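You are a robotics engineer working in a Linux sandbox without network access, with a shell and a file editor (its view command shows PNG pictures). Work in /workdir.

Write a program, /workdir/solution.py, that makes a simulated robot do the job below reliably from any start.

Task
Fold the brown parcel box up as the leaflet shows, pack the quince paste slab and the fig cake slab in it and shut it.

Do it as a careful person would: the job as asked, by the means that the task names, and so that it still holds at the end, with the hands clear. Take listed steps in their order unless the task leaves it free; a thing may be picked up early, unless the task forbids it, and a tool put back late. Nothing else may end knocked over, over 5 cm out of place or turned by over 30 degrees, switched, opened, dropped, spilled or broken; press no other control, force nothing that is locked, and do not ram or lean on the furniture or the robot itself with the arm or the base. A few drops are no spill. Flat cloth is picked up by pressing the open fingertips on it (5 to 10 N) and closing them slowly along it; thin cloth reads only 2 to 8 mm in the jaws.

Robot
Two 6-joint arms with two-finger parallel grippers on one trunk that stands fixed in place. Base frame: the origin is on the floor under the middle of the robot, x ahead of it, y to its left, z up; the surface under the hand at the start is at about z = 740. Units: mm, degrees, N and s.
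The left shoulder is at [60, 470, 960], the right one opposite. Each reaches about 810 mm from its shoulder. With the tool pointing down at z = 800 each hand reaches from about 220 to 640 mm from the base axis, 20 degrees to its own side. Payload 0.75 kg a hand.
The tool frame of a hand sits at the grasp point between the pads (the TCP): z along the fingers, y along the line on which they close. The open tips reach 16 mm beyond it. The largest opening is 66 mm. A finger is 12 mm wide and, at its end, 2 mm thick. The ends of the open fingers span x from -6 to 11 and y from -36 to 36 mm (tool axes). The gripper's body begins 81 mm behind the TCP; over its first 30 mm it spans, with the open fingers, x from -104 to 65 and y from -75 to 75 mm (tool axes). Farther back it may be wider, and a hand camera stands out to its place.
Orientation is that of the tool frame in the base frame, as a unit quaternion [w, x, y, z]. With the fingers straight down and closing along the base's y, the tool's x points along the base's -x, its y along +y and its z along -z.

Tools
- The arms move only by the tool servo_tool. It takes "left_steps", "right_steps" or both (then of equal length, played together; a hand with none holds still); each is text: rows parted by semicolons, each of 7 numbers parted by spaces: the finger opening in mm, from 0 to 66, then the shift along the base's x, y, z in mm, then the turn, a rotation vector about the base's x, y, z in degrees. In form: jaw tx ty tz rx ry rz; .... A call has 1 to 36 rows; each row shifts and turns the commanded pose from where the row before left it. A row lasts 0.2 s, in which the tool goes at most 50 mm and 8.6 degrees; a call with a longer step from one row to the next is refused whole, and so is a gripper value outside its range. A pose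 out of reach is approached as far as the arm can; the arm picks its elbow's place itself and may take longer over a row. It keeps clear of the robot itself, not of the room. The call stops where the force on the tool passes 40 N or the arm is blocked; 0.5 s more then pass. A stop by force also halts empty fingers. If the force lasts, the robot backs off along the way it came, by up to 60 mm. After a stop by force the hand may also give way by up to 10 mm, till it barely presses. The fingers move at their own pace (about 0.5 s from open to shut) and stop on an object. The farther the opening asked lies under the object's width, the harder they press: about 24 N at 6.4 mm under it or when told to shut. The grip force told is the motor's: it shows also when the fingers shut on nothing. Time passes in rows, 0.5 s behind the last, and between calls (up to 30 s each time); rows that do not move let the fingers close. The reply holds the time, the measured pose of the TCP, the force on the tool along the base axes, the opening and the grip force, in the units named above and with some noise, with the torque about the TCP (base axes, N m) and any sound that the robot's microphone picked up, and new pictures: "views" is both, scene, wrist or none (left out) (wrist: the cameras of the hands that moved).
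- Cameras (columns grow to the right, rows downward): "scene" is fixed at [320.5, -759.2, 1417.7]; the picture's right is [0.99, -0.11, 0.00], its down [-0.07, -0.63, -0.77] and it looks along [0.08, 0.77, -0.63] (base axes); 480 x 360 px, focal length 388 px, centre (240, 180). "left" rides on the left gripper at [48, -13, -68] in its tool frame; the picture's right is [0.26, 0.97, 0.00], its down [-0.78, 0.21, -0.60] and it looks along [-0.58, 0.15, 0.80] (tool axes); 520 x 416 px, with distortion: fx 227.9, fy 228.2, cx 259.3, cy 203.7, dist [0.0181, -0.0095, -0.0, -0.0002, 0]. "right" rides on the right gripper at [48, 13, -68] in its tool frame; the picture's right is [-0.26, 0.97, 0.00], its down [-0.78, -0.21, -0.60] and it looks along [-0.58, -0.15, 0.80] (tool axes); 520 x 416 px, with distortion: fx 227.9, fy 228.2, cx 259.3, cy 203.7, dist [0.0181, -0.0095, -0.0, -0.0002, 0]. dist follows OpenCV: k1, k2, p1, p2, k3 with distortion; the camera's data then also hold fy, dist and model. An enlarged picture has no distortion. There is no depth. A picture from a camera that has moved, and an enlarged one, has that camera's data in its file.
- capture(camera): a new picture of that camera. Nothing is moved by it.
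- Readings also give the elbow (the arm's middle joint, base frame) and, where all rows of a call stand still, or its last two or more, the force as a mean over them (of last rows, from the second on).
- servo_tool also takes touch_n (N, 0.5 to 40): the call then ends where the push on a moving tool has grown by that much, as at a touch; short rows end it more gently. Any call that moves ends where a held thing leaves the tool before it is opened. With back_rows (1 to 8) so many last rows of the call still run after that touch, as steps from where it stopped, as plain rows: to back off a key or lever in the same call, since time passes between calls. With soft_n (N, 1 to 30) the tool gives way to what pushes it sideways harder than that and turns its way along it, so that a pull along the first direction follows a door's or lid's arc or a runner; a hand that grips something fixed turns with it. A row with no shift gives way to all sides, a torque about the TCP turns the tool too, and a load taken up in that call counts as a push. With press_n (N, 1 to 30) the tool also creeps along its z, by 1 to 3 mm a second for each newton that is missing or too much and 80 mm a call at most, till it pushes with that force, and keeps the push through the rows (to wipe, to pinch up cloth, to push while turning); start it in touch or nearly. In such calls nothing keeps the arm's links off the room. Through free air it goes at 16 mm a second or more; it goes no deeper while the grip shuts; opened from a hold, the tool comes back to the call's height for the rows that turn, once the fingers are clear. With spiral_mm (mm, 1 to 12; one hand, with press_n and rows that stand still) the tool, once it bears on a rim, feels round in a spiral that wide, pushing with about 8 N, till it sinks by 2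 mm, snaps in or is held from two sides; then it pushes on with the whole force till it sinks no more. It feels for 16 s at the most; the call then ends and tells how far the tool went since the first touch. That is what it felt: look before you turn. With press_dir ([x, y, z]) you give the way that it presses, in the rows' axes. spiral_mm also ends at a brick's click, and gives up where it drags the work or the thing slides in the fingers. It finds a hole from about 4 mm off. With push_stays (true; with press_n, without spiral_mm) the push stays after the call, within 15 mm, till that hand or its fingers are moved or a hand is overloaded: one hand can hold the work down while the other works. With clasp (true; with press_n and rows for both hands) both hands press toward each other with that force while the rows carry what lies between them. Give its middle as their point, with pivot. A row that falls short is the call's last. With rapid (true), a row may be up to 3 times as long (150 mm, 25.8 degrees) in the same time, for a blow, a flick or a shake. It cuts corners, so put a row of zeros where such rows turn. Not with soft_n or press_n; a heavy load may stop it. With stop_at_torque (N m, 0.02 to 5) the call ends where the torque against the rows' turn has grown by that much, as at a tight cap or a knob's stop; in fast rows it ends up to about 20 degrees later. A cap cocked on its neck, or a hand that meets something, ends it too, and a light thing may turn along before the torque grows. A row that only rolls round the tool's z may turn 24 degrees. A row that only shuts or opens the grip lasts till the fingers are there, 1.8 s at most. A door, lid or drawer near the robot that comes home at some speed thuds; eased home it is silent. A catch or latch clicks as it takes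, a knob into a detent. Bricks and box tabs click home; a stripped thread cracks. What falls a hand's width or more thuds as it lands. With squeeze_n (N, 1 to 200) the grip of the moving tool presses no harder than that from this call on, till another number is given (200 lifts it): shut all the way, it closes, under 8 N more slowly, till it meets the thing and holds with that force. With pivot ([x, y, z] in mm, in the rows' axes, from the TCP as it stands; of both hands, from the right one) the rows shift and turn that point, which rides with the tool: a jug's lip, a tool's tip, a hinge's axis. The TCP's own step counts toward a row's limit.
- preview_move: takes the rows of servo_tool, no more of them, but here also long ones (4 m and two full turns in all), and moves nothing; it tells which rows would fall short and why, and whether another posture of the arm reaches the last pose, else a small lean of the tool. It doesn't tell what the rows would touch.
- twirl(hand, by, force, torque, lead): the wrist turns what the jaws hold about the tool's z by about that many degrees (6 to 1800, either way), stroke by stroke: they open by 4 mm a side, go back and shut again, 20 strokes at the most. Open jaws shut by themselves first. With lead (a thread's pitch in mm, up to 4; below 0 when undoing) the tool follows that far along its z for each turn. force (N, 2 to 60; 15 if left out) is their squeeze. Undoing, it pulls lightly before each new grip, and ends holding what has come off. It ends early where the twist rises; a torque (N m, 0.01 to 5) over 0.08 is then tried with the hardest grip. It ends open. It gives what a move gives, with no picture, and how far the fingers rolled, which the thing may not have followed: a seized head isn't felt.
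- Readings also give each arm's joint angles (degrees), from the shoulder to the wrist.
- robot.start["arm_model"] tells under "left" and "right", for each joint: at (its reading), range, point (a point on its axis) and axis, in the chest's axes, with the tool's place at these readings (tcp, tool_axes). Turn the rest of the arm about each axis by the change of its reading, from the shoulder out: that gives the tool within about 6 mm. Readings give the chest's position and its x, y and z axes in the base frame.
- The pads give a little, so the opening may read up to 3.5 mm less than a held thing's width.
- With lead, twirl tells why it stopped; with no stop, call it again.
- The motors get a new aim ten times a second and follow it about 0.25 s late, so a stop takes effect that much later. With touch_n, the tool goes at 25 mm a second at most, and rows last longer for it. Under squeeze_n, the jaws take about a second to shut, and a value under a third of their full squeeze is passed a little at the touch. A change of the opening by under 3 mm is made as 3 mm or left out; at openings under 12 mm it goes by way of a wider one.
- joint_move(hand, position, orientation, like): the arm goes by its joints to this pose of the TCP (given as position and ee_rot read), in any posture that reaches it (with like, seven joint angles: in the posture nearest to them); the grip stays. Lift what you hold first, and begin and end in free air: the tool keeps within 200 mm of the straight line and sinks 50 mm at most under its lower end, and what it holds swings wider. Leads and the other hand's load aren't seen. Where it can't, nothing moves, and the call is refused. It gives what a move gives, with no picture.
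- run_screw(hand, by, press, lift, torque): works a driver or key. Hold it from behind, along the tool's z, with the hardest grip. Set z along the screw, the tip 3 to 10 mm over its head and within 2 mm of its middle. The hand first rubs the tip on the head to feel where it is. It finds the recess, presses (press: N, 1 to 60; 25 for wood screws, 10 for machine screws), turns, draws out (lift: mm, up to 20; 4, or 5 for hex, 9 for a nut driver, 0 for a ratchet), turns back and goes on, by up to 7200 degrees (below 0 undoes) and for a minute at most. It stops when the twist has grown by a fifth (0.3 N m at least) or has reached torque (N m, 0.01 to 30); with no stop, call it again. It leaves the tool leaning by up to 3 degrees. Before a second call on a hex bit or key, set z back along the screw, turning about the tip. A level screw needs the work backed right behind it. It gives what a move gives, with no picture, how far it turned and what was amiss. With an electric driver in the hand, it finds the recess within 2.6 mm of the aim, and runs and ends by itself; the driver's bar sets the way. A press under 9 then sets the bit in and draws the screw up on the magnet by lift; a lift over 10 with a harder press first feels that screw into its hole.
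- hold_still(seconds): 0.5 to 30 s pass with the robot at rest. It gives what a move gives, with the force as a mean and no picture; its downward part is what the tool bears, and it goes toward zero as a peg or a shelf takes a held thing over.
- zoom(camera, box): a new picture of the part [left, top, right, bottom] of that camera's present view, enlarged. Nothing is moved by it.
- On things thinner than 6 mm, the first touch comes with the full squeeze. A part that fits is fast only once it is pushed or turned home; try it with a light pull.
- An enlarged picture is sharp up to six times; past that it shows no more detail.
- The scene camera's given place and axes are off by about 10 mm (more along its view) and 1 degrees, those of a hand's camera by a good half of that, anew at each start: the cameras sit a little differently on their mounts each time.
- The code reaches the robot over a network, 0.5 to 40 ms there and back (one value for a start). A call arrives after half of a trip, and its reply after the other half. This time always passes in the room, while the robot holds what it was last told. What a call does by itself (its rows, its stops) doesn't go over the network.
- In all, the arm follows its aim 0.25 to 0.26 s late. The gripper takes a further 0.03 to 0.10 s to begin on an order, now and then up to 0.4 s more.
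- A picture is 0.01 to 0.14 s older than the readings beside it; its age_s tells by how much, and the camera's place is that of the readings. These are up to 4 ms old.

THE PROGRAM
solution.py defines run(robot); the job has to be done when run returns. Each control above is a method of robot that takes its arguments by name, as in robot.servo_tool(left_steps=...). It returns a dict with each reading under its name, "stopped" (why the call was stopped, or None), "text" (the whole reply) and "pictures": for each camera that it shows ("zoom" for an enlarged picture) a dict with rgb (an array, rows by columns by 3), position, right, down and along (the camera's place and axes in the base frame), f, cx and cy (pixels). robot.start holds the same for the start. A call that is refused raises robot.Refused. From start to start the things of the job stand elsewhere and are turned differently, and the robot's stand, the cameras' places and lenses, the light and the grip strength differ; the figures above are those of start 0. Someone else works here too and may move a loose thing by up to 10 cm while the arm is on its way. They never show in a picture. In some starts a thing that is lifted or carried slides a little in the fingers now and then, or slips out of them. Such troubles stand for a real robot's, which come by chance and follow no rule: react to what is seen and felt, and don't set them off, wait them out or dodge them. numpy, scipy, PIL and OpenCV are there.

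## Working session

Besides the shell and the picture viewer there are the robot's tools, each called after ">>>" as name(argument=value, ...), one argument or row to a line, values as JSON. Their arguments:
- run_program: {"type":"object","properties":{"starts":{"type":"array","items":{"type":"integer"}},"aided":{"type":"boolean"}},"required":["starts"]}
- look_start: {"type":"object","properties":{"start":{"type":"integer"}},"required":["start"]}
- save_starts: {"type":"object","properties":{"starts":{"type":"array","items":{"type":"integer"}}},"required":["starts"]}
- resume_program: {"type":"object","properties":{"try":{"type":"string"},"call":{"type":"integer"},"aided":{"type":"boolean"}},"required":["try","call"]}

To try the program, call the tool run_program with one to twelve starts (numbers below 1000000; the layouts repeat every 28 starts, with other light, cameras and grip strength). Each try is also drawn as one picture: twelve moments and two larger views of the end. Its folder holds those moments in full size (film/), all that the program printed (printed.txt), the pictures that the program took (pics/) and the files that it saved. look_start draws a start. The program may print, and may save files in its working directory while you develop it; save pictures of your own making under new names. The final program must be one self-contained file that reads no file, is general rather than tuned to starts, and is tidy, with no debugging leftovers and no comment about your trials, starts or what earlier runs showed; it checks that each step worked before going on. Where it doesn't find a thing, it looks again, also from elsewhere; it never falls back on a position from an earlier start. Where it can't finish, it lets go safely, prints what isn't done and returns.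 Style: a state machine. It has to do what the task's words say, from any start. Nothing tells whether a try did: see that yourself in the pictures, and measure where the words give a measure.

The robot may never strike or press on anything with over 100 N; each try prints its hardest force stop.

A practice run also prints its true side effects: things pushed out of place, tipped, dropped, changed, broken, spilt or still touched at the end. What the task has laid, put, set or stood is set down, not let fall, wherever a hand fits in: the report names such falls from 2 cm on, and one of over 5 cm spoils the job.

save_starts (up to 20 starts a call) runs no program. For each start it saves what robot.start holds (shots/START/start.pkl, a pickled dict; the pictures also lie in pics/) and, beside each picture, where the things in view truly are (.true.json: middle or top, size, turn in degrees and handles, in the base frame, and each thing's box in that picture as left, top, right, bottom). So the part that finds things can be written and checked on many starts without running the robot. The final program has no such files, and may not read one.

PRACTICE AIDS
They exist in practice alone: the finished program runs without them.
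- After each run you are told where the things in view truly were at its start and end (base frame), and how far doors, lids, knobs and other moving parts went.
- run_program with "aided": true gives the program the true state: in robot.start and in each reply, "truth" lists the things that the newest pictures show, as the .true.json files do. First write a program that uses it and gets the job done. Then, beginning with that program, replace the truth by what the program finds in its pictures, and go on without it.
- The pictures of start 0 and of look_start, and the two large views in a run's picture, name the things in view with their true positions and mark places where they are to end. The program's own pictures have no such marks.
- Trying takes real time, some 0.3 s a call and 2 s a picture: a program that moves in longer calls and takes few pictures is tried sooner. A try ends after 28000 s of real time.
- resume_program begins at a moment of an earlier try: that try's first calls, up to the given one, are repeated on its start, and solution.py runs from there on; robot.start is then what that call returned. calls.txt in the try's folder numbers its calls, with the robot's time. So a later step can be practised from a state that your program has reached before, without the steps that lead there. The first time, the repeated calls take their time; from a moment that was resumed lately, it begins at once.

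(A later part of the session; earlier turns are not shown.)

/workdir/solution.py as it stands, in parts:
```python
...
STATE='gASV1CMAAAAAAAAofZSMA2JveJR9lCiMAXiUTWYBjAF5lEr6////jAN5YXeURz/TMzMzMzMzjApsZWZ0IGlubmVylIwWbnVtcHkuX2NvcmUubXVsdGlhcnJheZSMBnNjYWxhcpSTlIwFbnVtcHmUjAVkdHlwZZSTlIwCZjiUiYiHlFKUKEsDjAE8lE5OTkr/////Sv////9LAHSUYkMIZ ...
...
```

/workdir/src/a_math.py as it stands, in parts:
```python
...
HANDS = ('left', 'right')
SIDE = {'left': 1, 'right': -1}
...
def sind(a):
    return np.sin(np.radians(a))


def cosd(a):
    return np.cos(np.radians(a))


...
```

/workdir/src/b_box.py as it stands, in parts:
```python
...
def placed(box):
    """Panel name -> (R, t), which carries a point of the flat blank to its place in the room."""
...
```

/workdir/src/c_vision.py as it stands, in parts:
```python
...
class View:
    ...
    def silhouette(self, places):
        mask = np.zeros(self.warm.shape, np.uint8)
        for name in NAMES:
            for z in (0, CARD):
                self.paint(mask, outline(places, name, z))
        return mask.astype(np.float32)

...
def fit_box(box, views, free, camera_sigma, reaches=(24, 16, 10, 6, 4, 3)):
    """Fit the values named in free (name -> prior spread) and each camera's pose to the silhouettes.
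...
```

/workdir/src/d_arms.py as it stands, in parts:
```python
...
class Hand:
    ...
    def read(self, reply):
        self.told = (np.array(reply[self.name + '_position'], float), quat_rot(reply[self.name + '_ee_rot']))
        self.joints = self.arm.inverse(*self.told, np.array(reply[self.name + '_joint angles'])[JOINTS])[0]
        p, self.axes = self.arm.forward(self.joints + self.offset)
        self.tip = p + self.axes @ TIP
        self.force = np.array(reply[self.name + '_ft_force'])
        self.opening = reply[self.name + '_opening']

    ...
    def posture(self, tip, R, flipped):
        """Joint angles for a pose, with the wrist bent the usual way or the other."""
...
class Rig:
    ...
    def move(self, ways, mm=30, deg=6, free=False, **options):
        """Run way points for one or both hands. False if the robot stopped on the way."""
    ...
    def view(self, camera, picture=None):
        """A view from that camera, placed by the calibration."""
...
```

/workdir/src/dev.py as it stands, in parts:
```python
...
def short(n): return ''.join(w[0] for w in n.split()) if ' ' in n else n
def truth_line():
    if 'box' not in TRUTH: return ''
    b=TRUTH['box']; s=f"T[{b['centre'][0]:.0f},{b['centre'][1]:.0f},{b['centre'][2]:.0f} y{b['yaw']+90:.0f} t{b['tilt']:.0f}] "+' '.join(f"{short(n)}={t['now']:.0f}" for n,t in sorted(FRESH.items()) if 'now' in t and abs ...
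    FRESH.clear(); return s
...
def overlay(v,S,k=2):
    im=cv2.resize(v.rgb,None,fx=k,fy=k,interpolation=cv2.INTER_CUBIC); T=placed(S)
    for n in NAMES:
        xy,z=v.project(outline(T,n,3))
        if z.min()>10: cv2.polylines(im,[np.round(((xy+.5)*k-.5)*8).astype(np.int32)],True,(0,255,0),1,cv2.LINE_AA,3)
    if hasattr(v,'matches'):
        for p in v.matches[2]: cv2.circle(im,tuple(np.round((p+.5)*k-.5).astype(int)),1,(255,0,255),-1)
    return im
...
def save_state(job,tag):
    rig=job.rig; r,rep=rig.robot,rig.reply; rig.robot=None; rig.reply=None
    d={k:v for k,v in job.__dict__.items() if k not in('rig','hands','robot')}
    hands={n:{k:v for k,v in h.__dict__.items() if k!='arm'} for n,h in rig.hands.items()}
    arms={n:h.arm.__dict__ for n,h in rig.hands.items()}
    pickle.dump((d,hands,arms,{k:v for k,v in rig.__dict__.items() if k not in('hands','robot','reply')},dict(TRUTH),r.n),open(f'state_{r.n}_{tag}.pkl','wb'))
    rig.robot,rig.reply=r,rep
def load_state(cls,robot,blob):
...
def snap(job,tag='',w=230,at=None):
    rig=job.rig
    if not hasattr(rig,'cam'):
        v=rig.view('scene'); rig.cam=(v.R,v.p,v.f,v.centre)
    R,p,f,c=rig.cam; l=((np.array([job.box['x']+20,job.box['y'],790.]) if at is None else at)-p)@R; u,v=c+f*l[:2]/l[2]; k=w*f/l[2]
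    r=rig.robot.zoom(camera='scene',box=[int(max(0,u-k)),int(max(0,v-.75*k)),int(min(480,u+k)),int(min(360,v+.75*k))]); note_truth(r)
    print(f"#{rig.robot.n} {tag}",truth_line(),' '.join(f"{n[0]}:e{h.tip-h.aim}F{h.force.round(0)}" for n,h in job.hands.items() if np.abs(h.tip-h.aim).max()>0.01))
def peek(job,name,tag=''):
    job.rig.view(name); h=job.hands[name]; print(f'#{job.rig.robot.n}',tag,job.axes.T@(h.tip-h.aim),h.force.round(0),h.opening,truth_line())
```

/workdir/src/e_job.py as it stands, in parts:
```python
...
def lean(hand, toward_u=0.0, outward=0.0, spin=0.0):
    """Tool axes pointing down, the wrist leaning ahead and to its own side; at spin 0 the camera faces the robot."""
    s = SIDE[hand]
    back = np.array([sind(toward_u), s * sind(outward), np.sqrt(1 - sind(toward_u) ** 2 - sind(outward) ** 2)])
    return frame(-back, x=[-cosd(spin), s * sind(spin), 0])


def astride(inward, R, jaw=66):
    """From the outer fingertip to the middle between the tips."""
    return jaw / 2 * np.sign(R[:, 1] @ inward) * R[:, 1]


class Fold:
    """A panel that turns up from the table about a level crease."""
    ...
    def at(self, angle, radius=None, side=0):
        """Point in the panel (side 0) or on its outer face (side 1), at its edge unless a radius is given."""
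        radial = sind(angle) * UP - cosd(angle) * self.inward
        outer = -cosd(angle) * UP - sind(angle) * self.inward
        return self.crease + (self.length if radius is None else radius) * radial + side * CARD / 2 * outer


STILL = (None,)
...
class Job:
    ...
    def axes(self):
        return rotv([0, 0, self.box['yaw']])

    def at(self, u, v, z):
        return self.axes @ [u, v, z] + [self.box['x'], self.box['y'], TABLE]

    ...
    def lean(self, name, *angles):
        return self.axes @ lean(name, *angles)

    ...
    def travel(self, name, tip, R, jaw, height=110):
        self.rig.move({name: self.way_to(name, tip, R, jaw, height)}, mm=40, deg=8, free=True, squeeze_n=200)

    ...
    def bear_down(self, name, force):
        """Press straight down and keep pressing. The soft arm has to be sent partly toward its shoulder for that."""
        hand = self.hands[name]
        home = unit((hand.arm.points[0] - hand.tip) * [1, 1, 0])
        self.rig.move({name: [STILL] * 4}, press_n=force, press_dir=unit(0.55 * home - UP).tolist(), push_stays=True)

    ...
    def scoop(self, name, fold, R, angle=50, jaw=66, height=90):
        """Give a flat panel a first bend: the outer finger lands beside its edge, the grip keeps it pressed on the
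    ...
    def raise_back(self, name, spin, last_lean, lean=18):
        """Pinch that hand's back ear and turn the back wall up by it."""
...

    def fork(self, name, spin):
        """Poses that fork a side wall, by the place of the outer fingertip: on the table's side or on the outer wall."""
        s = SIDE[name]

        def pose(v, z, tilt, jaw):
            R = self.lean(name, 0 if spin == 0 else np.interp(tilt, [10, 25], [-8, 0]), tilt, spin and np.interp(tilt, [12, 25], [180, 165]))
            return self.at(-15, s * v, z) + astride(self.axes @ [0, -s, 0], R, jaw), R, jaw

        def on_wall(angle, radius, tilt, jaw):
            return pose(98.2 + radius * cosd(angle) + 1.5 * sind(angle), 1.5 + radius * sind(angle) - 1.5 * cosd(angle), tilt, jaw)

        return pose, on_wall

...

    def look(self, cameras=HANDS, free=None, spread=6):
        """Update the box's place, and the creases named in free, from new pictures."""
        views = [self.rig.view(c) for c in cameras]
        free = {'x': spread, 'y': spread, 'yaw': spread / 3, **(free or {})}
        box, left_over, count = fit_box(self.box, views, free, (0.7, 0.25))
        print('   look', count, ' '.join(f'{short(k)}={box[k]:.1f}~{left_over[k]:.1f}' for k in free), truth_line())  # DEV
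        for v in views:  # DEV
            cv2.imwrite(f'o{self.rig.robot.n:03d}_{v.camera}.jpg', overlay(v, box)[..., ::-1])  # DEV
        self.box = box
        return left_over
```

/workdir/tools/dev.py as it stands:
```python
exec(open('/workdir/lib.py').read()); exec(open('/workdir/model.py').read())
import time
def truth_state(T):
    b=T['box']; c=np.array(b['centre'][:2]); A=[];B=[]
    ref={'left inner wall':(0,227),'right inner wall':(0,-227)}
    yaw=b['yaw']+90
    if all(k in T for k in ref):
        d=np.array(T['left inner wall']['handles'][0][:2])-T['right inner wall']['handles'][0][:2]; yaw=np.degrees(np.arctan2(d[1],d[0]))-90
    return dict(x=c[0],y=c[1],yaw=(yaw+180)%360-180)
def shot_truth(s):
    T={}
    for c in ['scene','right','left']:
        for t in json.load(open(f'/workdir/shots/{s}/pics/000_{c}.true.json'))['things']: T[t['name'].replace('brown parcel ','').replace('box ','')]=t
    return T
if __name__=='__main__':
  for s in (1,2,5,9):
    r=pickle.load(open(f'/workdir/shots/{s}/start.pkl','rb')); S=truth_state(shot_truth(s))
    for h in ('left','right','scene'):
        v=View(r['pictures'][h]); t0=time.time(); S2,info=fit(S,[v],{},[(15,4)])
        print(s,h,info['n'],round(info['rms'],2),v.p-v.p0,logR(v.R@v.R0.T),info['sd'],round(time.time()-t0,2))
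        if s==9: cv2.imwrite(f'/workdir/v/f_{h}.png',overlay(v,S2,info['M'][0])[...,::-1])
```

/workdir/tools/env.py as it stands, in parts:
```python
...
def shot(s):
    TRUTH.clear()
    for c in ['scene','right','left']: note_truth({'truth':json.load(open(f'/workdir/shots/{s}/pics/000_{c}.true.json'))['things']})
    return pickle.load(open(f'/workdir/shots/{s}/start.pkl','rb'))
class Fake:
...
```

```bash
cd /workdir && grep -H -E "l[ito]=|r[ito]=" runs/0[12]*/printed.txt runs/03[0-4]*/printed.txt | sed 's/runs\///; s/_start0\/printed.txt//' | cut -c1-170 | awk -F: '{c[$1]++; if(c[$1]<=9) print}' | head -90
```

```text
026:   12 [ 3.   1.2 11. ] [ 1.4  6.8 -4.6] 55.4 2.5 T[336,45,741 y0 t0] lbe=22 lfe=20 li=5 lt=5 H [ 0.5  0.2 -0. ] [-5.1 -9.4 11.7]
026:   28 [ 3.7 -3.7 27.4] [-1.9 10.  -0.6] 52.6 3.0 T[336,45,741 y0 t0] lbe=22 lfe=20 li=14 lt=12 H [ 0.7  0.3 -0.1] [-3.9 -9.2 11.4]
026:   44 [  4.  -19.2  46.9] [-3.4  7.9  4.3] 38.5 0.4 T[336,45,741 y0 t0] lbe=22 lfe=20 li=46 lt=9 H [ 0.9  0.2 -0.2] [ -4.3 -10.3  10.6]
026:  rest T[336,45,741 y0 t0] lbe=22 lfe=20 li=19
027:#50 scooped [ 4.2  4.6 -1.6] [-2.  8. -1.] 57.5 T[343,9,741 y0 t0] lbe=23 li=24 lt=16
027:#52 110 [0. 0. 0.] [ 2. -1.  1.] 65.9 T[348,0,741 y-1 t0] lbe=23 li=44 lt=8
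027:#54 160 [-1.5  3.2 -4.8] [-3.  4.  2.] 65.9 T[349,-14,742 y0 t0] lbe=23 li=24 lt=4
027:#56 176 [-1.8  3.  -5.1] [-4.  4.  2.] 65.9 T[349,-14,742 y0 t0] lbe=23 li=24 lt=4
027:#58 184 [-1.   1.7  0.2] [-4.  6. 10.] 65.9 T[350,-16,742 y0 t0] lbe=23 li=24 lt=4
027:#61 rest [0. 0. 0.] [ 5. -4. -3.] 65.9 T[350,-16,742 y0 t0] lbe=23 li=24 lt=4
028:   look 126 x=344.0~1.3 y=10.7~0.8 yaw=-0.4~0.3 li=-0.1~1.1 T[342,10,741 y0 t0] 
029:   look 80 x=346.3~1.3 y=1.8~1.0 yaw=-0.9~0.3 li=17.1~0.9 T[346,1,741 y0 t0] lbe=96 li=16
029:#60 pinched [-1.   0.6  0.4] [ 1.  0. -0.] 3.4 T[346,2,741 y0 t0] lbe=96 li=50 lo=11 lt=16
029:#62 open [-0.5  2.3 -2.8] [ 5. -2. -2.] 51.9 T[346,2,741 y0 t0] lbe=96 li=79 lo=9 lt=16
029:#64 160 [-0.1  1.8 -0. ] [-3.  6.  4.] 51.7 T[346,2,741 y0 t0] lbe=96 li=148 lt=14
029:#66 176 [-0.3  1.6  0.8] [-3.  6.  5.] 51.7 T[346,2,741 y0 t0] lbe=96 li=154 lt=26
029:#68 184 [0.3 0.6 7.1] [-10.  13.  19.] 51.5 T[346,2,741 y0 t0] lbe=96 li=154 lt=26
029:#71 rest [0. 0. 0.] [ 2. -2. -4.] 51.5 T[346,2,741 y0 t0] lbe=96 li=86 lt=10
032:   look 120 x=328.6~1.2 y=8.5~0.9 yaw=-0.4~0.3 li=13.3~1.1 T[328,8,741 y0 t0] li=14
032:#31 peak [1.7 1.3 1.9] [-4.  8.  9.] 32.1 T[328,8,741 y0 t0] li=154 lt=26
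032:   look 150 x=330.2~1.2 y=7.3~0.8 yaw=-0.1~0.3 li=91.2~0.5 T[328,9,741 y0 t0] li=81 lt=10
032:   look 104 x=331.6~1.1 y=9.5~1.0 yaw=-0.1~0.3 T[329,10,742 y0 t0] li=81 lt=10
032:   look 110 x=334.8~1.0 y=11.4~1.0 yaw=-1.3~0.3 lbe=22.3~1.7 T[332,12,742 y-1 t0] lbe=22 li=81 lt=10
032:#49 peak [ 2.1  0.4 -1.7] [-4.  5.  3.] 33.3 T[332,12,742 y-1 t0] lbe=166 li=81 lt=10
032:   look 114 x=335.4~1.0 y=11.6~1.1 yaw=-1.2~0.3 lbe=86.2~0.6 T[332,12,742 y-1 t0] lbe=86 li=81 lt=10
032:   look 108 x=334.7~1.3 y=5.8~1.1 yaw=-1.0~0.3 T[333,6,741 y-1 t0] lbe=86 li=81 lt=10
032:   look 117 x=336.2~1.2 y=8.8~0.9 yaw=-0.7~0.3 ri=0.1~1.3 T[334,9,741 y-1 t0] lbe=85 li=81 lt=10
033:   look 206 x=342.5~1.3 y=5.1~1.0 yaw=0.4~0.3 T[340,5,741 y1 t0] lbe=85 li=81 lt=10 rbe=84
033:#92 pinched [-6.3 -1.1 -7. ] [4. 4. 0.] 2.2 T[340,3,741 y0 t0] lbe=85 li=81 lt=10 rbe=90
033:#94 raised [ 12.8 -11.5   5.1] [11. -0.  8.] 3.2 T[328,0,741 y-6 t0] back=46 lbe=85 li=81 lt=10 rbe=89
033:#96 raised T[328,0,741 y-6 t0] back=46 lbe=85 li=81 lt=10 rbe=90 l:e[ 1.4 -5.5 -0.5]F[-6.  6. 13.] r:e[ 12.9 -11.5   5.1]F[11. -0.  8.]
033:   look 99 x=336.8~1.3 y=0.4~0.9 yaw=-3.5~0.3 back=19.1~3.4 lid=-1.0~9.3 T[334,2,741 y-3 t0] back=13 lbe=85 li=81 lt=10 rbe=84
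033:#99 released T[334,2,741 y-3 t0] back=13 lbe=85 li=81 lt=10 rbe=84 l:e[ 5.4 -4.1 -0.3]F[-5.  7. 13.]
034:   look 206 x=342.5~1.3 y=5.0~1.0 yaw=0.4~0.3 T[340,5,741 y1 t0] lbe=85 li=81 lt=10 rbe=84
034:#92 pinched [ -6.6  -3.7 126.7] [2. 1. 1.] 0.0 T[340,5,741 y1 t0] lbe=85 li=81 lt=10 rbe=84
034:#94 raised [ 41.9   6.3 102.1] [ 5.  6. -2.] 0.0 T[340,5,741 y1 t0] lbe=85 li=81 lt=10 rbe=84
034:#96 raised T[340,5,741 y1 t0] lbe=85 li=81 lt=10 rbe=84 l:e[ 4.5 -2.5 -0.4]F[-6.  6. 11.] r:e[ 41.9   6.6 102.1]F[ 5.  6. -2.]
034:   look 69 x=342.3~1.5 y=3.0~1.5 yaw=0.3~0.4 back=37.6~8.6 lid=0.0~10.0 T[340,5,741 y1 t0] lbe=85 li=81 lt=10 rbe=84
034:#99 released T[340,5,741 y1 t0] lbe=85 li=81 lt=10 rbe=84 l:e[ 4.5 -2.5 -0.4]F[-6.  7. 11.]
```

```bash
cd /workdir
cat src/c_vision.py; cat src/a_math.py | head -80
```

```text
# ---------------------------------------------------------------- seeing

class View:
    """One picture, freed of distortion, with the camera's pose (R, p) and simple colour maps."""

    def __init__(self, picture, camera):
        self.camera = camera
        self.f = float(picture['f'])
        self.centre = np.array([picture['cx'], picture['cy']], float)
        self.rgb = picture['rgb']
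        if picture.get('dist') is not None:
            K = np.array([[self.f, 0, self.centre[0]], [0, picture['fy'], self.centre[1]], [0, 0, 1]])
            square = K.copy()
            square[1, 1] = self.f
            self.rgb = cv2.undistort(self.rgb, K, np.asarray(picture['dist'], float), None, square)
        self.R = nearest_rotation(np.column_stack([picture['right'], picture['down'], picture['along']]))
        self.p = np.array(picture['position'], float)
        self.told = (self.R, self.p)
        r, g, b = cv2.split(cv2.GaussianBlur(self.rgb.astype(np.float32), (0, 0), 0.7))
        total = r + g + b + 12
        self.light, self.warm, self.red, self.contrast = total / 3, (r - b) / total, (r - g) / total, r - b
        self.card = ((self.warm > 0.07) & (self.light > 45) & (self.red < 0.75 * self.warm)).astype(np.float32)
        self.table = ((self.warm < 0) & (self.light > 45)).astype(np.float32)

    def project(self, points, pose=None):
        R, p = pose or (self.R, self.p)
        local = (points - p) @ R
        return self.centre - 0.5 + self.f * local[..., :2] / np.maximum(local[..., 2:], 5), local[..., 2]

    @staticmethod
    def sample(image, xy):
        xy = xy.astype(np.float32)
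        return cv2.remap(image, xy[..., 0], xy[..., 1], cv2.INTER_LINEAR, borderMode=cv2.BORDER_CONSTANT)

    def paint(self, mask, polygon):
        depth = (polygon - self.p) @ self.R[:, 2] - 10
        kept = []
        for i in range(len(polygon)):
            j = (i + 1) % len(polygon)
            if depth[i] > 0:
                kept.append(polygon[i])
            if depth[i] * depth[j] < 0:
                kept.append(polygon[i] + (polygon[j] - polygon[i]) * depth[i] / (depth[i] - depth[j]))
        if len(kept) > 2:
            cv2.fillPoly(mask, [np.round(self.project(np.array(kept))[0] * 8).astype(np.int32)], 1, shift=3)

    def silhouette(self, places):
        mask = np.zeros(self.warm.shape, np.uint8)
        for name in NAMES:
            for z in (0, CARD):
                self.paint(mask, outline(places, name, z))
        return mask.astype(np.float32)

    def match(self, places, reach):
        """Pair points on the model's silhouette with card-to-table steps up to reach pixels away."""
        def pixels(flat, z):
            return self.project(to_room(places, EDGE_PANEL, np.c_[flat, np.full(len(flat), z)]))

        (under, depth), (over, _), (ahead, _) = pixels(EDGE_AT, 0), pixels(EDGE_AT, CARD), pixels(EDGE_AT + EDGE_DIR, CARD)
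        along = ahead - over
        length = np.maximum(np.linalg.norm(along, axis=1), 1e-6)
        normal = np.c_[along[:, 1], -along[:, 0]] / length[:, None]
        mask = self.silhouette(places)
        gap = 2.5 + np.abs(((over - under) * normal).sum(1))[:, None] / 2
        plus, minus = (self.sample(mask, ((under + over) / 2 + s * gap * normal)[None])[0] for s in (1, -1))
        normal *= np.where(plus > minus, -1, 1)[:, None]
        upper = ((over - under) * normal).sum(1) > 0
        edge = np.where(upper[:, None], over, under)
        inside = ((edge > 3) & (edge < np.array(mask.shape[::-1]) - 4)).all(1)
        index = np.nonzero((np.minimum(plus, minus) < 0.1) & inside & (depth > 20) & (length * depth / self.f > 0.2))[0]
        if not len(index):
            return index, np.zeros((0, 3)), np.zeros((0, 2)), np.zeros((0, 2))
        k = np.arange(-reach - 3, reach + 4)
        line = edge[index, None] + k[None, :, None] * normal[index, None]
        card, table = self.sample(self.card, line) > 0.5, self.sample(self.table, line) > 0.5
        value = self.sample(self.contrast, line)
        clean = card[:, :-6] & card[:, 1:-5] & table[:, 5:-1] & table[:, 6:]
        score = np.where(clean, (value[:, 2:-4] - value[:, 4:-2]) / (1 + (k[3:-3] / reach) ** 2), 0)
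        row, best = np.arange(len(index)), score.argmax(1)
        high, low = value[row, best + 1], value[row, best + 5]
        part = sum(np.clip((value[row, best + m] - low) / np.maximum(high - low, 1), 0, 1) for m in (2, 3, 4))
        found = edge[index] + (k[best + 3] - 1.5 + part)[:, None] * normal[index]
        got = score[row, best] > 0
        index = index[got]
        return EDGE_PANEL[index], np.c_[EDGE_AT[index], CARD * upper[index]], found[got], normal[index]

    def misfit(self, places, matches, pose=None):
        panel, points, found, normal = matches
        return ((self.project(to_room(places, panel, points), pose)[0] - found) * normal).sum(1)


def robust_step(residual, x, sigma, width):
    """One Gauss-Newton step on pixel residuals, with a Cauchy loss and a zero-mean prior on x."""
    r = residual(x)
    J = np.column_stack([(residual(x + 0.02 * e) - r) / 0.02 for e in np.eye(len(x))])
    step = np.zeros(len(x))
    for scale in (3, 3, 1, 1, 1, 1):
        w = 0.25 / width ** 2 / (1 + ((r + J @ step) / (scale * width)) ** 2)
        A = J.T @ (J * w[:, None]) + np.diag(1 / sigma ** 2)
        step = -np.linalg.solve(A, J.T @ (w * r) + x / sigma ** 2)
    return x + step, np.sqrt(np.diag(np.linalg.inv(A)))


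def fit_box(box, views, free, camera_sigma, reaches=(24, 16, 10, 6, 4, 3)):
    """Fit the values named in free (name -> prior spread) and each camera's pose to the silhouettes.

    Returns the new box state, the spread left on each value and the number of edge points that agree."""
    keys = list(free)
    sigma = np.r_[[free[k] for k in keys], np.tile(np.repeat(camera_sigma, 3), len(views))]
    start = [(v.R, v.p) for v in views]

    def state(x):
        return {**box, **{k: box.get(k, 0) + d for k, d in zip(keys, x)}}

    def pose(x, i):
        d = x[len(keys) + 6 * i:][:6]
        return rotv(d[3:]) @ start[i][0], start[i][1] + d[:3]

    def residual(x):
        places = placed(state(x))
        return np.concatenate([v.misfit(places, v.matches, pose(x, i)) for i, v in enumerate(views)])

    x = np.zeros(len(sigma))
    for reach in reaches:
        places = placed(state(x))
        for v in views:
            v.matches = v.match(places, reach)
        x, spread = robust_step(residual, x, sigma, max(0.8, reach / 4))
        for i, v in enumerate(views):
            v.R, v.p = pose(x, i)
    return state(x), dict(zip(keys, spread)), int((np.abs(residual(x)) < 1.2).sum())


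CELL = 4.0
GRID_X, GRID_Y = np.arange(-100, 900, CELL), np.arange(-700, 700, CELL)


def from_above(view, image, height):
    """An image of the view laid on a level grid (rows along x, columns along y) at that height."""
    grid = np.stack(np.broadcast_arrays(GRID_X[:, None], GRID_Y[None, :], TABLE + height), -1)
    xy, depth = view.project(grid)
    return view.sample(image, xy) * (depth > 20)


def search_blank(views):
    """Coarse place of the flat blank: the best overlap of its shape with card-coloured parts of the table."""
    evidence = sum(from_above(v, v.card - v.table, CARD) for v in views).astype(np.float32)
    half = 80
    best = (0, None)
    for yaw in range(-180, 180, 4):
        places = placed({'x': 0, 'y': 0, 'yaw': yaw})
        shape = np.zeros((2 * half + 1,) * 2, np.uint8)
        for name in NAMES:
            cv2.fillPoly(shape, [np.round(outline(places, name, 0)[:, 1::-1] / CELL + half).astype(np.int32)], 1)
        rim = cv2.dilate(shape, np.ones((15, 15), np.uint8))
        score = cv2.matchTemplate(evidence, 2 * shape.astype(np.float32) - rim, cv2.TM_CCORR)
        i, j = np.unravel_index(score.argmax(), score.shape)
        if score[i, j] > max(best[0], 0.25 * shape.sum()):
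            best = (score[i, j], {'x': GRID_X[i + half], 'y': GRID_Y[j + half], 'yaw': float(yaw)})
    return best[1]


import cv2
import numpy as np
from scipy.spatial.transform import Rotation

TABLE = 740.0
HANDS = ('left', 'right')
SIDE = {'left': 1, 'right': -1}
TIP = np.array([3.5, 0.0, 16.5])  # middle of the fingertips' ends, from the TCP, in tool axes
UP = np.array([0.0, 0.0, 1.0])


def unit(v):
    v = np.asarray(v, float)
    return v / np.linalg.norm(v)


def sind(a):
    return np.sin(np.radians(a))


def cosd(a):
    return np.cos(np.radians(a))


def rotv(v):
    """Rotation matrix of a rotation vector in degrees."""
    return cv2.Rodrigues(np.radians(np.asarray(v, float)))[0]


def log_rot(R):
    """Rotation vector, in degrees, of a rotation matrix."""
    return np.degrees(Rotation.from_matrix(R).as_rotvec())


def quat_rot(q):
    return Rotation.from_quat([q[1], q[2], q[3], q[0]]).as_matrix()


def frame(z, x=None, y=None):
    """Tool axes with the given z, and x or y as near as can be to the one given."""
    z = unit(z)
    if x is not None:
        x = unit(np.asarray(x, float) - z * np.dot(x, z))
        y = np.cross(z, x)
    else:
        y = unit(np.asarray(y, float) - z * np.dot(y, z))
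        x = np.cross(y, z)
    return np.column_stack([x, y, z])


def nearest_rotation(M):
    U, _, V = np.linalg.svd(M)
    return U @ V
```

```bash
cd /workdir && cat tools/check.py tools/dry.py tools/env.py tools/build.py; tail -30 runs/040_start0/solution.py | cut -c1-220 | grep -v STATE=; tail -22 runs/032_start0/solution.py | cut -c1-220 | grep -v STATE=
```

```text
exec(open('/workdir/tools/env.py').read())
def _box(x,y,z,st=6):
    g=[np.linspace(a,b,max(2,int(abs(b-a)/st)+1)) for a,b in (x,y,z)]
    P=np.stack(np.meshgrid(*g,indexing='ij'),-1); m=np.ones(P.shape[:3],bool); m[1:-1,1:-1,1:-1]=False
    return P[m]
def _finger():
    out=[]
    for z in np.r_[np.arange(0,30,2),np.arange(30,89,4)]:
        x0=np.interp(z,[0,65,73,74,88],[-1.5,-27.5,-27,-20,-20]); x1=np.interp(z,[0,50,62,73,74,88],[8.5,19,27.5,27,20,20])
        y0=np.interp(z,[0,72,88],[0,6.3,7]); y1=np.interp(z,[0,49,70,88],[1.2,23,26.5,26.5])
        out.append(_box((x0,x1),(y0,y1),(-z,-z),2 if z<30 else 4))
    return np.unique(np.vstack(out),axis=0)
FINGER=_finger()
def gripper(name,jaw):
    s=SIDE[name]
    parts={'f+':FINGER+[0,jaw/2,0],'f-':FINGER*[1,-1,1]-[0,jaw/2,0],'rail':_box((-19,19),(-76,76),(-113,-88)),'cam':_box((19,65),(-s*24,s*2),(-108,-86)),
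           'block':np.vstack([_box((-115,-65),(-25,25),(-152,-110)),_box((-65,-39),(-20,20),(-150,-128))]),'body':_box((-39,30),(-35,35),(-235,-103),10)}
    return {k:v-[3.5,0,0] for k,v in parts.items()}
def poly_sd(P,poly):
    a=np.array(poly,float); b=np.roll(a,-1,0); d=b-a
    t=np.clip(((P[:,None]-a)*d).sum(-1)/(d*d).sum(-1),0,1); dist=np.linalg.norm(P[:,None]-a-t[...,None]*d,axis=-1).min(1)
    cr=((a[:,1]>P[:,None,1])!=(b[:,1]>P[:,None,1]))&(P[:,None,0]<a[:,0]+(P[:,None,1]-a[:,1])*d[:,0]/np.where(d[:,1]==0,1e-9,d[:,1]))
    return np.where(cr.sum(1)%2==1,-dist,dist)
def links(hand,q):
    arm=hand.arm; R,t=np.eye(3),np.zeros(3); pts=[]
    for axis,point,turn in zip(arm.axes,arm.points,q-arm.at):
        pts.append(R@point+t); Q=rotv(axis*turn); R,t=R@Q,R@(point-Q@point)+t
    return pts
def cloud(hand,tip,R,jaw,q=None):
    G={k:v@R.T+tip for k,v in gripper(hand.name,jaw).items()}
    if q is not None:
        p=links(hand,q); a=unit(p[4]-p[2]); e1=unit(np.cross(a,[0.1,0.2,1])); e2=np.cross(a,e1)
        G['arm']=np.array([p[2]+(p[4]-p[2])*t+35*(cosd(k)*e1+sind(k)*e2) for t in np.linspace(0,1.1,23) for k in range(0,360,30)])
    return G
def clearance(G,box,skip=(),other=None,limit=12):
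    places=placed(box); out={}
    for k,P in G.items():
        out[k,'table']=P[:,2].min()-TABLE
        d=np.c_[P[:,0]-180,P[:,2]-833,773-P[:,2]]; out[k,'platform']=(np.linalg.norm(np.maximum(d,0),axis=1)+np.minimum(d.max(1),0)).min()
        for n in NAMES:
            if n in skip: continue
            R,t=places[n]; L=(P-t)@R; dz=np.abs(L[:,2]-1.5)-1.5; near=dz<limit
            if near.any():
                sd=poly_sd(L[near,:2],PANELS[n][3]); d=np.c_[sd,dz[near]]; v=np.linalg.norm(np.maximum(d,0),axis=1)+np.minimum(d.max(1),0)
                if v.min()<0.5:
                    ins=sd<0; v=np.minimum(v.min(),0)
                    if k[0]!='f' or 1:
                        cross=(np.abs(L[near,2]-1.5)<3)&ins
                        if cross.any() and (L[near,2][ins]>3).any() and (L[near,2][ins]<0).any(): v=min(v,sd[cross].min())
                out[k,n]=float(np.min(v))
        if other is not None:
            from scipy.spatial import cKDTree
            out[k,'other']=cKDTree(np.vstack(list(other.values()))).query(P)[0].min()-limit
    return ' '.join(f"{a}/{short(b)}:{v:.0f}" for (a,b),v in sorted(out.items(),key=lambda kv:kv[1]) if v<limit)
def fake_rig():
    return Rig(Fake(shot(0)))
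def goto(hand,tip,R,jaw=None):
    hand.rows(hand.path([(tip,R,jaw)],30,6)); return hand.q
from scipy.spatial import cKDTree
def box_cloud(box,skip=(),step=5):
    places=placed(box); out=[]
    for n in NAMES:
        if n in skip: continue
        poly=np.array(PANELS[n][3],float); lo,hi=poly.min(0),poly.max(0)
        g=np.stack(np.meshgrid(*[np.linspace(a,b,int((b-a)/step)+2) for a,b in zip(lo,hi)]),-1).reshape(-1,2)
        g=g[poly_sd(g,poly)<0.1]; R,t=places[n]; out.append(np.c_[g,np.full(len(g),1.5)]@R.T+t)
    P=np.vstack(out); return P[P[:,2]>TABLE+5]
def hand_cloud(hand,tip,R,jaw):
    return np.vstack(list(cloud(hand,tip,R,jaw,hand.posture(tip,R,False)).values()))
def platform_gap(P):
    d=np.c_[P[:,0]-180,P[:,2]-833,773-P[:,2]]; return (np.linalg.norm(np.maximum(d,0),axis=1)+np.minimum(d.max(1),0)).min()
def best_holder(job,name,obstacles,us,vs,tus=(-20,-10,0,10),tilts=(0,10,20,30,40,50),spins=(-100,-90,-60,-30,0,30,60,90,120,150,180),top=6):
    """obstacles: points in the room. Prints the best pose for each v."""
    tree=cKDTree(np.vstack(obstacles)); h=job.hands[name]; G=np.vstack([p[::2] for p in gripper(name,0).values()])
    for v in vs:
        out=[]
        for u in us:
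            for tu in tus:
                for t in tilts:
                    for sp in spins:
                        P=G@job.lean(name,tu,t,sp).T+job.at(u,v,3)
                        out.append((min(tree.query(P,distance_upper_bound=40)[0].min(),platform_gap(P),40),u,tu,t,sp))
        out.sort(key=lambda r:-r[0]); n=0
        for c,u,tu,t,sp in out[:150]:
            tip,R=job.at(u,v,3),job.lean(name,tu,t,sp); q=h.posture(tip,R,False); p,Q=h.arm.forward(q)
            if np.linalg.norm(p+Q@TIP-tip)<0.5 and np.linalg.norm(log_rot(Q@R.T))<0.5 and q[4]>20 and abs(q[5])<165:
                print(f'v={v} clear {c:.0f} u={u} lean({tu},{t},{sp})',q.round(0)); n+=1
                if n>=top: break
"""Kinematic dry run of solution.py (dev build with a state): prints REACH / SINGULAR warnings."""
import pickle,base64,builtins
G={}; exec(open('/workdir/solution.py').read(),G)
import numpy as np
from scipy.spatial.transform import Rotation
class Dry:
    Refused=RuntimeError
    def __init__(s):
        s.start=pickle.load(open('/workdir/shots/0/start.pkl','rb'))
        s.arm={n:G['Arm'](s.start['arm_model'][n],np.array(s.start['chest position'],float)) for n in G['HANDS']}
        s.r=dict(s.start); s.cmd={}; s.q={}; s.rows=0
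        H=pickle.loads(base64.b64decode(G['STATE']))[1]
        for n in s.arm: s.cmd[n]=H[n]['command']; s.q[n]=H[n]['joints']; s.set(n,H[n]['jaw'])
        s.start=dict(s.r)
    def set(s,n,jaw):
        s.q[n]=s.arm[n].inverse(*s.cmd[n],s.q[n])[0]; p,R=s.arm[n].forward(s.q[n]); x,y,z,w=Rotation.from_matrix(R).as_quat()
        s.r.update({n+'_position':p,n+'_ee_rot':[w,x,y,z],n+'_joint angles':np.insert(s.q[n],2,0),n+'_opening':max(jaw,2.),'stopped':None,n+'_torque':[0,0,0]})
    def servo_tool(s,**k):
        for n in s.arm:
            for row in filter(None,k.get(n+'_steps','').split(';')):
                v=np.array(row.split(),float); s.cmd[n]=(s.cmd[n][0]+v[1:4],G['rotv'](v[4:])@s.cmd[n][1]); s.set(n,v[0]); s.rows+=1
        return dict(s.r)
    def hold_still(s,**k): return dict(s.r)
def sync(self):
    self.aim,self.R=self.arm.forward(self.q+self.offset); self.aim=self.aim+self.R@G['TIP']
G['Hand'].sync=sync
G['remark']=lambda rig:G['WARNED'].clear()
for f in('snap','peek','save_state'): G[f]=lambda job,*a,f=f,**k:builtins.print(' .',f,*a)
G['Job'].look=lambda self,*a,**k:{}
G['print']=lambda *a,**k:builtins.print(*a) if a and a[0] in('REACH','SINGULAR') else None
G['run'](Dry())
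import glob,json
exec(''.join(open(p).read() for p in sorted(glob.glob('/workdir/src/[a-y]_*.py')))+open('/workdir/src/dev.py').read())
def shot(s):
    TRUTH.clear()
    for c in ['scene','right','left']: note_truth({'truth':json.load(open(f'/workdir/shots/{s}/pics/000_{c}.true.json'))['things']})
    return pickle.load(open(f'/workdir/shots/{s}/start.pkl','rb'))
class Fake:
    def __init__(s,r): s.start=r
"""build.py exp.py [state.pkl]  -> solution.py (dev);  build.py final -> tidy solution.py"""
import sys,glob,base64
parts=sorted(glob.glob('/workdir/src/[a-y]_*.py'))
src=''.join(open(p).read() for p in parts)
if sys.argv[1]=='final':
    src+=open('/workdir/src/z_run.py').read()
    src=''.join(l for l in src.splitlines(True) if not l.rstrip().endswith('# DEV'))
else:
    src+=open('/workdir/src/dev.py').read()
    src+='\nSTATE=%r\n'%(base64.b64encode(open(sys.argv[2],'rb').read()).decode() if len(sys.argv)>2 else None)
    src+=open(sys.argv[1]).read()
open('/workdir/solution.py','w').write(src); compile(src,'solution.py','exec')
    for h in rig.hands.values(): h.read(robot.start)
    return job

def snap(job,tag='',w=230,at=None):
    rig=job.rig
    if not hasattr(rig,'cam'):
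        v=rig.view('scene'); rig.cam=(v.R,v.p,v.f,v.centre)
    R,p,f,c=rig.cam; l=((np.array([job.box['x']+20,job.box['y'],790.]) if at is None else at)-p)@R; u,v=c+f*l[:2]/l[2]; k=w*f/l[2]
    r=rig.robot.zoom(camera='scene',box=[int(max(0,u-k)),int(max(0,v-.75*k)),int(min(480,u+k)),int(min(360,v+.75*k))]); note_truth(r)
    print(f"#{rig.robot.n} {tag}",truth_line(),' '.join(f"{n[0]}:e{h.tip-h.aim}F{h.force.round(0)}" for n,h in job.hands.items() if np.abs(h.tip-h.aim).max()>0.01))
def peek(job,name,tag=''):
    job.rig.view(name); h=job.hands[name]; print(f'#{job.rig.robot.n}',tag,job.axes.T@(h.tip-h.aim),h.force.round(0),h.opening,truth_line())

def run(robot):
    job=load_state(Job,robot,STATE); rig=job.rig
    job.box.update({'left inner':81,'left top':10,'right inner':0})
    job.travel('right',job.at(60,-150,170),job.lean('right',0,0,20),40,170)
    job.hold('left',-28,45,job.lean('left',0,20,145),force=15,height=130); job.look(['right']); L=job.hands['left']; l0=L.tip; print('      left',L.tip-L.aim,L.force)
    job.raise_back('right',0,-50); print('      left',L.tip-l0,L.force)
    rig.move({'right':[job.ear_grip('right',a,-50+80-a,0) for a in np.linspace(80,46,9)]+[STILL]}); peek(job,'right','back')
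    h=job.hands['right']; rig.move({'right':[(None,None,36),STILL,(h.aim-60*h.R[:,2],),STILL]},free=True)
    job.box['back']=38; job.box['right back ear']=85
    job.travel('right',job.at(10,-150,150),job.lean('right',0,0,30),40,150)
    job.look(['right'],{'back':15}); job.lift_off('left',height=120); snap(job,'released'); save_state(job,'released')
    job.drag({'x':372,'y':-10,'yaw':0}); job.look(HANDS,{'back':10}); save_state(job,'dragged')
    job.travel('left',job.at(-20,200,130),job.lean('left',0,25,0),58,130)
    job.raise_back('right',180,-36)
    job.bear_down('right',22); peek(job,'right','held'); job.look(['left'],{'back':5},spread=12)
    snap(job,'held'); save_state(job,'held')
    R,p,f,c=rig.cam; l=((np.array([job.box['x']+20,job.box['y'],790.]) if at is None else at)-p)@R; u,v=c+f*l[:2]/l[2]; k=w*f/l[2]
    r=rig.robot.zoom(camera='scene',box=[int(max(0,u-k)),int(max(0,v-.75*k)),int(min(480,u+k)),int(min(360,v+.75*k))]); note_truth(r)
    print(f"#{rig.robot.n} {tag}",truth_line(),' '.join(f"{n[0]}:e{h.tip-h.aim}F{h.force.round(0)}" for n,h in job.hands.items() if np.abs(h.tip-h.aim).max()>0.01))
def peek(job,name,tag=''):
    job.rig.view(name); h=job.hands[name]; print(f'#{job.rig.robot.n}',tag,job.axes.T@(h.tip-h.aim),h.force.round(0),h.opening,truth_line())

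def run(robot):
    job=load_state(Job,robot,STATE); rig=job.rig
    job.drag({'x':325,'y':0,'yaw':0}); job.look()
    for side,other in (('left','right'),('right','left')):
      s=SIDE[side]
      for u,vc,r,panel,peak in ((0,168,63.8,'inner',178),(88,95,52,'back ear',163))[::1]:
        panel=side+' '+panel
        job.travel(side,job.at(u,s*(vc+r-17),110),job.lean(side,0,8),66)
        job.hold(other,u,-s*35,job.lean(other,0,28,0)); job.look([side])
        F=lambda:Fold(job.at(u,s*vc,1.5),job.axes@[0,-s,0],r)
        job.scoop(side,F(),job.lean(side,0,8)); job.box[panel]=20; job.look([side],{panel:15})
        if job.box[panel]>8:
            job.fold_over(side,F(),job.lean(side,0,25),job.box[panel],peak); job.box[panel]=90; job.look([side],{panel:15})
        job.lift_off(other,height=100)
    save_state(job,'prefolded'); snap(job)
```

```bash
cd /workdir && python3 - <<'EOF'
s=open('src/e_job.py').read()
a=s.index("    def fork(self, name, spin):"); b=s.index("    def look(self")
s=s[:a]+'''    def fork(self, name, v, z, tilt, jaw, finger=1):
        """Pose astride a side wall, by the place of the outer fingertip (finger 1) or the inner one (-1)."""
        s = SIDE[name]
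        R = self.lean(name, 0, tilt, np.interp(tilt, [12, 25], [180, 165]))
        return self.at(-18, s * v, z) + finger * astride(self.axes @ [0, -s, 0], R, jaw), R, jaw

    def roll_side(self, name):
        """Push a side up and over its ears with the inner finger; the outer one backs the wall for the last pinch."""
        rig, start = self.rig, self.box[name + ' outer']

        def under_edge(a, gap=0, height=0):
            depth, jaw = np.interp(a, [start, 90], [10, 18]), np.interp(a, [start, 90], [16, 58])
            return self.fork(name, 100.7 + 133.6 * cosd(a) + gap, 1.5 + 133.6 * sind(a) - depth + height, 28, jaw, -1)

        def on_top(a):
            return self.fork(name, 100.2 - 50 * sind(a) + 1.5 * cosd(a), 66.6 + 50 * cosd(a) + 1.5 * sind(a), 28, 58, -1)

        self.travel(name, *under_edge(start, 14, 10), 150)
        rig.move({name: [under_edge(start, 12)] + [under_edge(a) for a in np.linspace(start, 90, 12)] + [STILL]}, mm=15)
        peek(self, name, 'upright')  # DEV
        rig.move({name: [on_top(a) for a in range(8, 49, 8)] + [STILL]}, mm=10)
        peek(self, name, 'broken')  # DEV
        rig.move({name: [on_top(a) for a in range(56, 97, 8)] + [STILL]}, mm=10)
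        peek(self, name, 'level')  # DEV
        rig.move({name: [self.fork(name, 99.7, z, t, j) for z, t, j in ((33, 22, 54), (30, 13, 44), (28, 5, 36))] + [STILL]}, mm=5, deg=3)
        peek(self, name, 'half')  # DEV
        rig.move({name: [self.fork(name, 99.7, z, t, j) for z, t, j in ((26, 2, 28), (24, 0, 22), (23, 0, 16))] + [STILL]}, mm=5, deg=3)
        peek(self, name, 'down')  # DEV
        rig.move({name: [(*self.fork(name, 99.7, 23, 0, 9)[:2], 0), STILL]}, squeeze_n=200)
        peek(self, name, 'pinch')  # DEV

'''+s[b:]
a=s.index("    def look(self")
s=s[:a]+'''    def look(self, cameras=HANDS, free=None, spread=6):
        """Update the box's place, and the creases named in free (name -> spread), from new pictures."""
        views, box = [self.rig.view(c) for c in cameras], self.box
        for key, width in (free or {}).items():
            angles = np.unique(np.clip(box.get(key, 0) + np.linspace(-3, 3, 25) * width, 0, 172))
            box = max(({**box, key: a} for a in angles), key=lambda state: overlap(state, views))
        free = {'x': spread, 'y': spread, 'yaw': spread / 3, **(free or {})}
        box, left_over, count = fit_box(box, views, free, (0.7, 0.25))
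        print('   look', count, ' '.join(f'{short(k)}={box[k]:.1f}~{left_over[k]:.1f}' for k in free), truth_line())  # DEV
        for v in views:  # DEV
            cv2.imwrite(f'o{self.rig.robot.n:03d}_{v.camera}.jpg', overlay(v, box)[..., ::-1])  # DEV
        self.box = box
        return left_over
'''
open('src/e_job.py','w').write(s)
s=open('src/c_vision.py').read()
s=s.replace('''CELL = 4.0
''','''def overlap(box, views):
    """How much more card than table the views show inside the box's silhouette."""
    places = placed(box)
    return sum(float(np.vdot(v.silhouette(places), v.card - v.table)) for v in views)


CELL = 4.0
''')
open('src/c_vision.py','w').write(s)
EOF
cat > exp.py <<'EOF'
def run(robot):
    job=load_state(Job,robot,STATE); rig=job.rig
    job.travel('right',job.at(-20,-200,130),job.lean('right',0,8,170),66,130)
    job.raise_back('left',180,-36)
    job.bear_down('left',12); peek(job,'left','held'); job.look(['right'],{'back':3},spread=10); save_state(job,'held')
    job.scoop('right',Fold(job.at(-8,-98.2,1.5),job.axes@[0,1,0],133.6),job.lean('right',0,8,180),56)
    job.box['right outer']=30; job.look(['right'],{'right outer':12}); snap(job,'scooped'); save_state(job,'scooped')
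    job.roll_side('right'); snap(job,'rolled'); save_state(job,'rolled')
    rig.move({'right':[(None,None,40),STILL,STILL]}); peek(job,'right','open')
EOF
python3 tools/build.py exp.py runs/040_start0/state_112_dragged.pkl && python3 tools/dry.py | grep -v '^ \.' | head
```

```text
REACH right [ 344.1 -241.5  833.1] 3.8 [  25.    9.  129.   43.   38. -172.]
REACH right [ 344.  -240.7  799.5] 15.7 [  25.   15.  130.   50.   33. -172.]
```

```bash
cd /workdir && sed -i "s/job.lean('right',0,8,170)/job.lean('right',0,8,0)/; s/job.lean('right',0,8,180)/job.lean('right',0,8,0)/" exp.py && python3 tools/build.py exp.py runs/040_start0/state_112_dragged.pkl && python3 tools/dry.py | grep -v '^ \.' | head
```

```text
REACH right [ 344.1 -241.5  833.1] 3.8 [  25.    9.  129.   43.   38. -172.]
REACH right [ 344.  -240.7  799.5] 15.7 [  25.   15.  130.   50.   33. -172.]
```

```bash
cd /workdir && cat > /tmp/t.py <<'EOF'
exec(open('/workdir/tools/check.py').read())
job=Job(Fake(shot(0))); job.box={'x':372,'y':0,'yaw':0}
h=job.hands['right']; print(h.arm.range)
for v,z in((240,40),(200,80),(150,120),(125,100),(80,55),(95,25)):
  for tu in (0,-10,8):
    row=[]
    for tilt in (0,15,28,36):
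        R=job.lean('right',tu,tilt,120); q=h.posture(job.at(-18,-v,z),R,False)
        row.append(f"t{tilt}: max spin {120+171-abs(q[5]):.0f} J5 {q[4]:.0f}")
    print(v,z,tu,' | '.join(row))
EOF
python3 /tmp/t.py
```

```text
[[-175.  175.]
 [-104.   70.]
 [   2.  178.]
 [-175.  175.]
 [-105.  126.]
 [-175.  175.]]
240 40 0 t0: max spin 210 J5 43 | t15: max spin 182 J5 33 | t28: max spin 147 J5 32 | t36: max spin 126 J5 36
240 40 -10 t0: max spin 224 J5 33 | t15: max spin 186 J5 19 | t28: max spin 125 J5 20 | t36: max spin 122 J5 28
240 40 8 t0: max spin 203 J5 52 | t15: max spin 181 J5 44 | t28: max spin 155 J5 43 | t36: max spin 139 J5 45
200 80 0 t0: max spin 214 J5 52 | t15: max spin 193 J5 40 | t28: max spin 163 J5 36 | t36: max spin 142 J5 37
200 80 -10 t0: max spin 226 J5 43 | t15: max spin 202 J5 27 | t28: max spin 154 J5 22 | t36: max spin 123 J5 26
200 80 8 t0: max spin 208 J5 61 | t15: max spin 190 J5 50 | t28: max spin 167 J5 46 | t36: max spin 151 J5 47
150 120 0 t0: max spin 219 J5 63 | t15: max spin 204 J5 48 | t28: max spin 180 J5 40 | t36: max spin 160 J5 38
150 120 -10 t0: max spin 229 J5 54 | t15: max spin 213 J5 37 | t28: max spin 181 J5 26 | t36: max spin 150 J5 24
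150 120 8 t0: max spin 214 J5 70 | t15: max spin 200 J5 58 | t28: max spin 180 J5 50 | t36: max spin 165 J5 49
125 100 0 t0: max spin 221 J5 62 | t15: max spin 206 J5 46 | t28: max spin 181 J5 37 | t36: max spin 159 J5 35
125 100 -10 t0: max spin 231 J5 53 | t15: max spin 216 J5 35 | t28: max spin 182 J5 23 | t36: max spin 147 J5 21
125 100 8 t0: max spin 216 J5 69 | t15: max spin 202 J5 55 | t28: max spin 181 J5 48 | t36: max spin 165 J5 46
80 55 0 t0: max spin 224 J5 60 | t15: max spin 209 J5 42 | t28: max spin 182 J5 32 | t36: max spin 157 J5 30
80 55 -10 t0: max spin 235 J5 51 | t15: max spin 221 J5 31 | t28: max spin 183 J5 17 | t36: max spin 137 J5 17
80 55 8 t0: max spin 219 J5 68 | t15: max spin 205 J5 52 | t28: max spin 182 J5 43 | t36: max spin 164 J5 41
95 25 0 t0: max spin 223 J5 54 | t15: max spin 205 J5 37 | t28: max spin 172 J5 28 | t36: max spin 145 J5 28
95 25 -10 t0: max spin 235 J5 46 | t15: max spin 219 J5 25 | t28: max spin 165 J5 14 | t36: max spin 116 J5 17
95 25 8 t0: max spin 217 J5 62 | t15: max spin 201 J5 47 | t28: max spin 175 J5 39 | t36: max spin 156 J5 39
```

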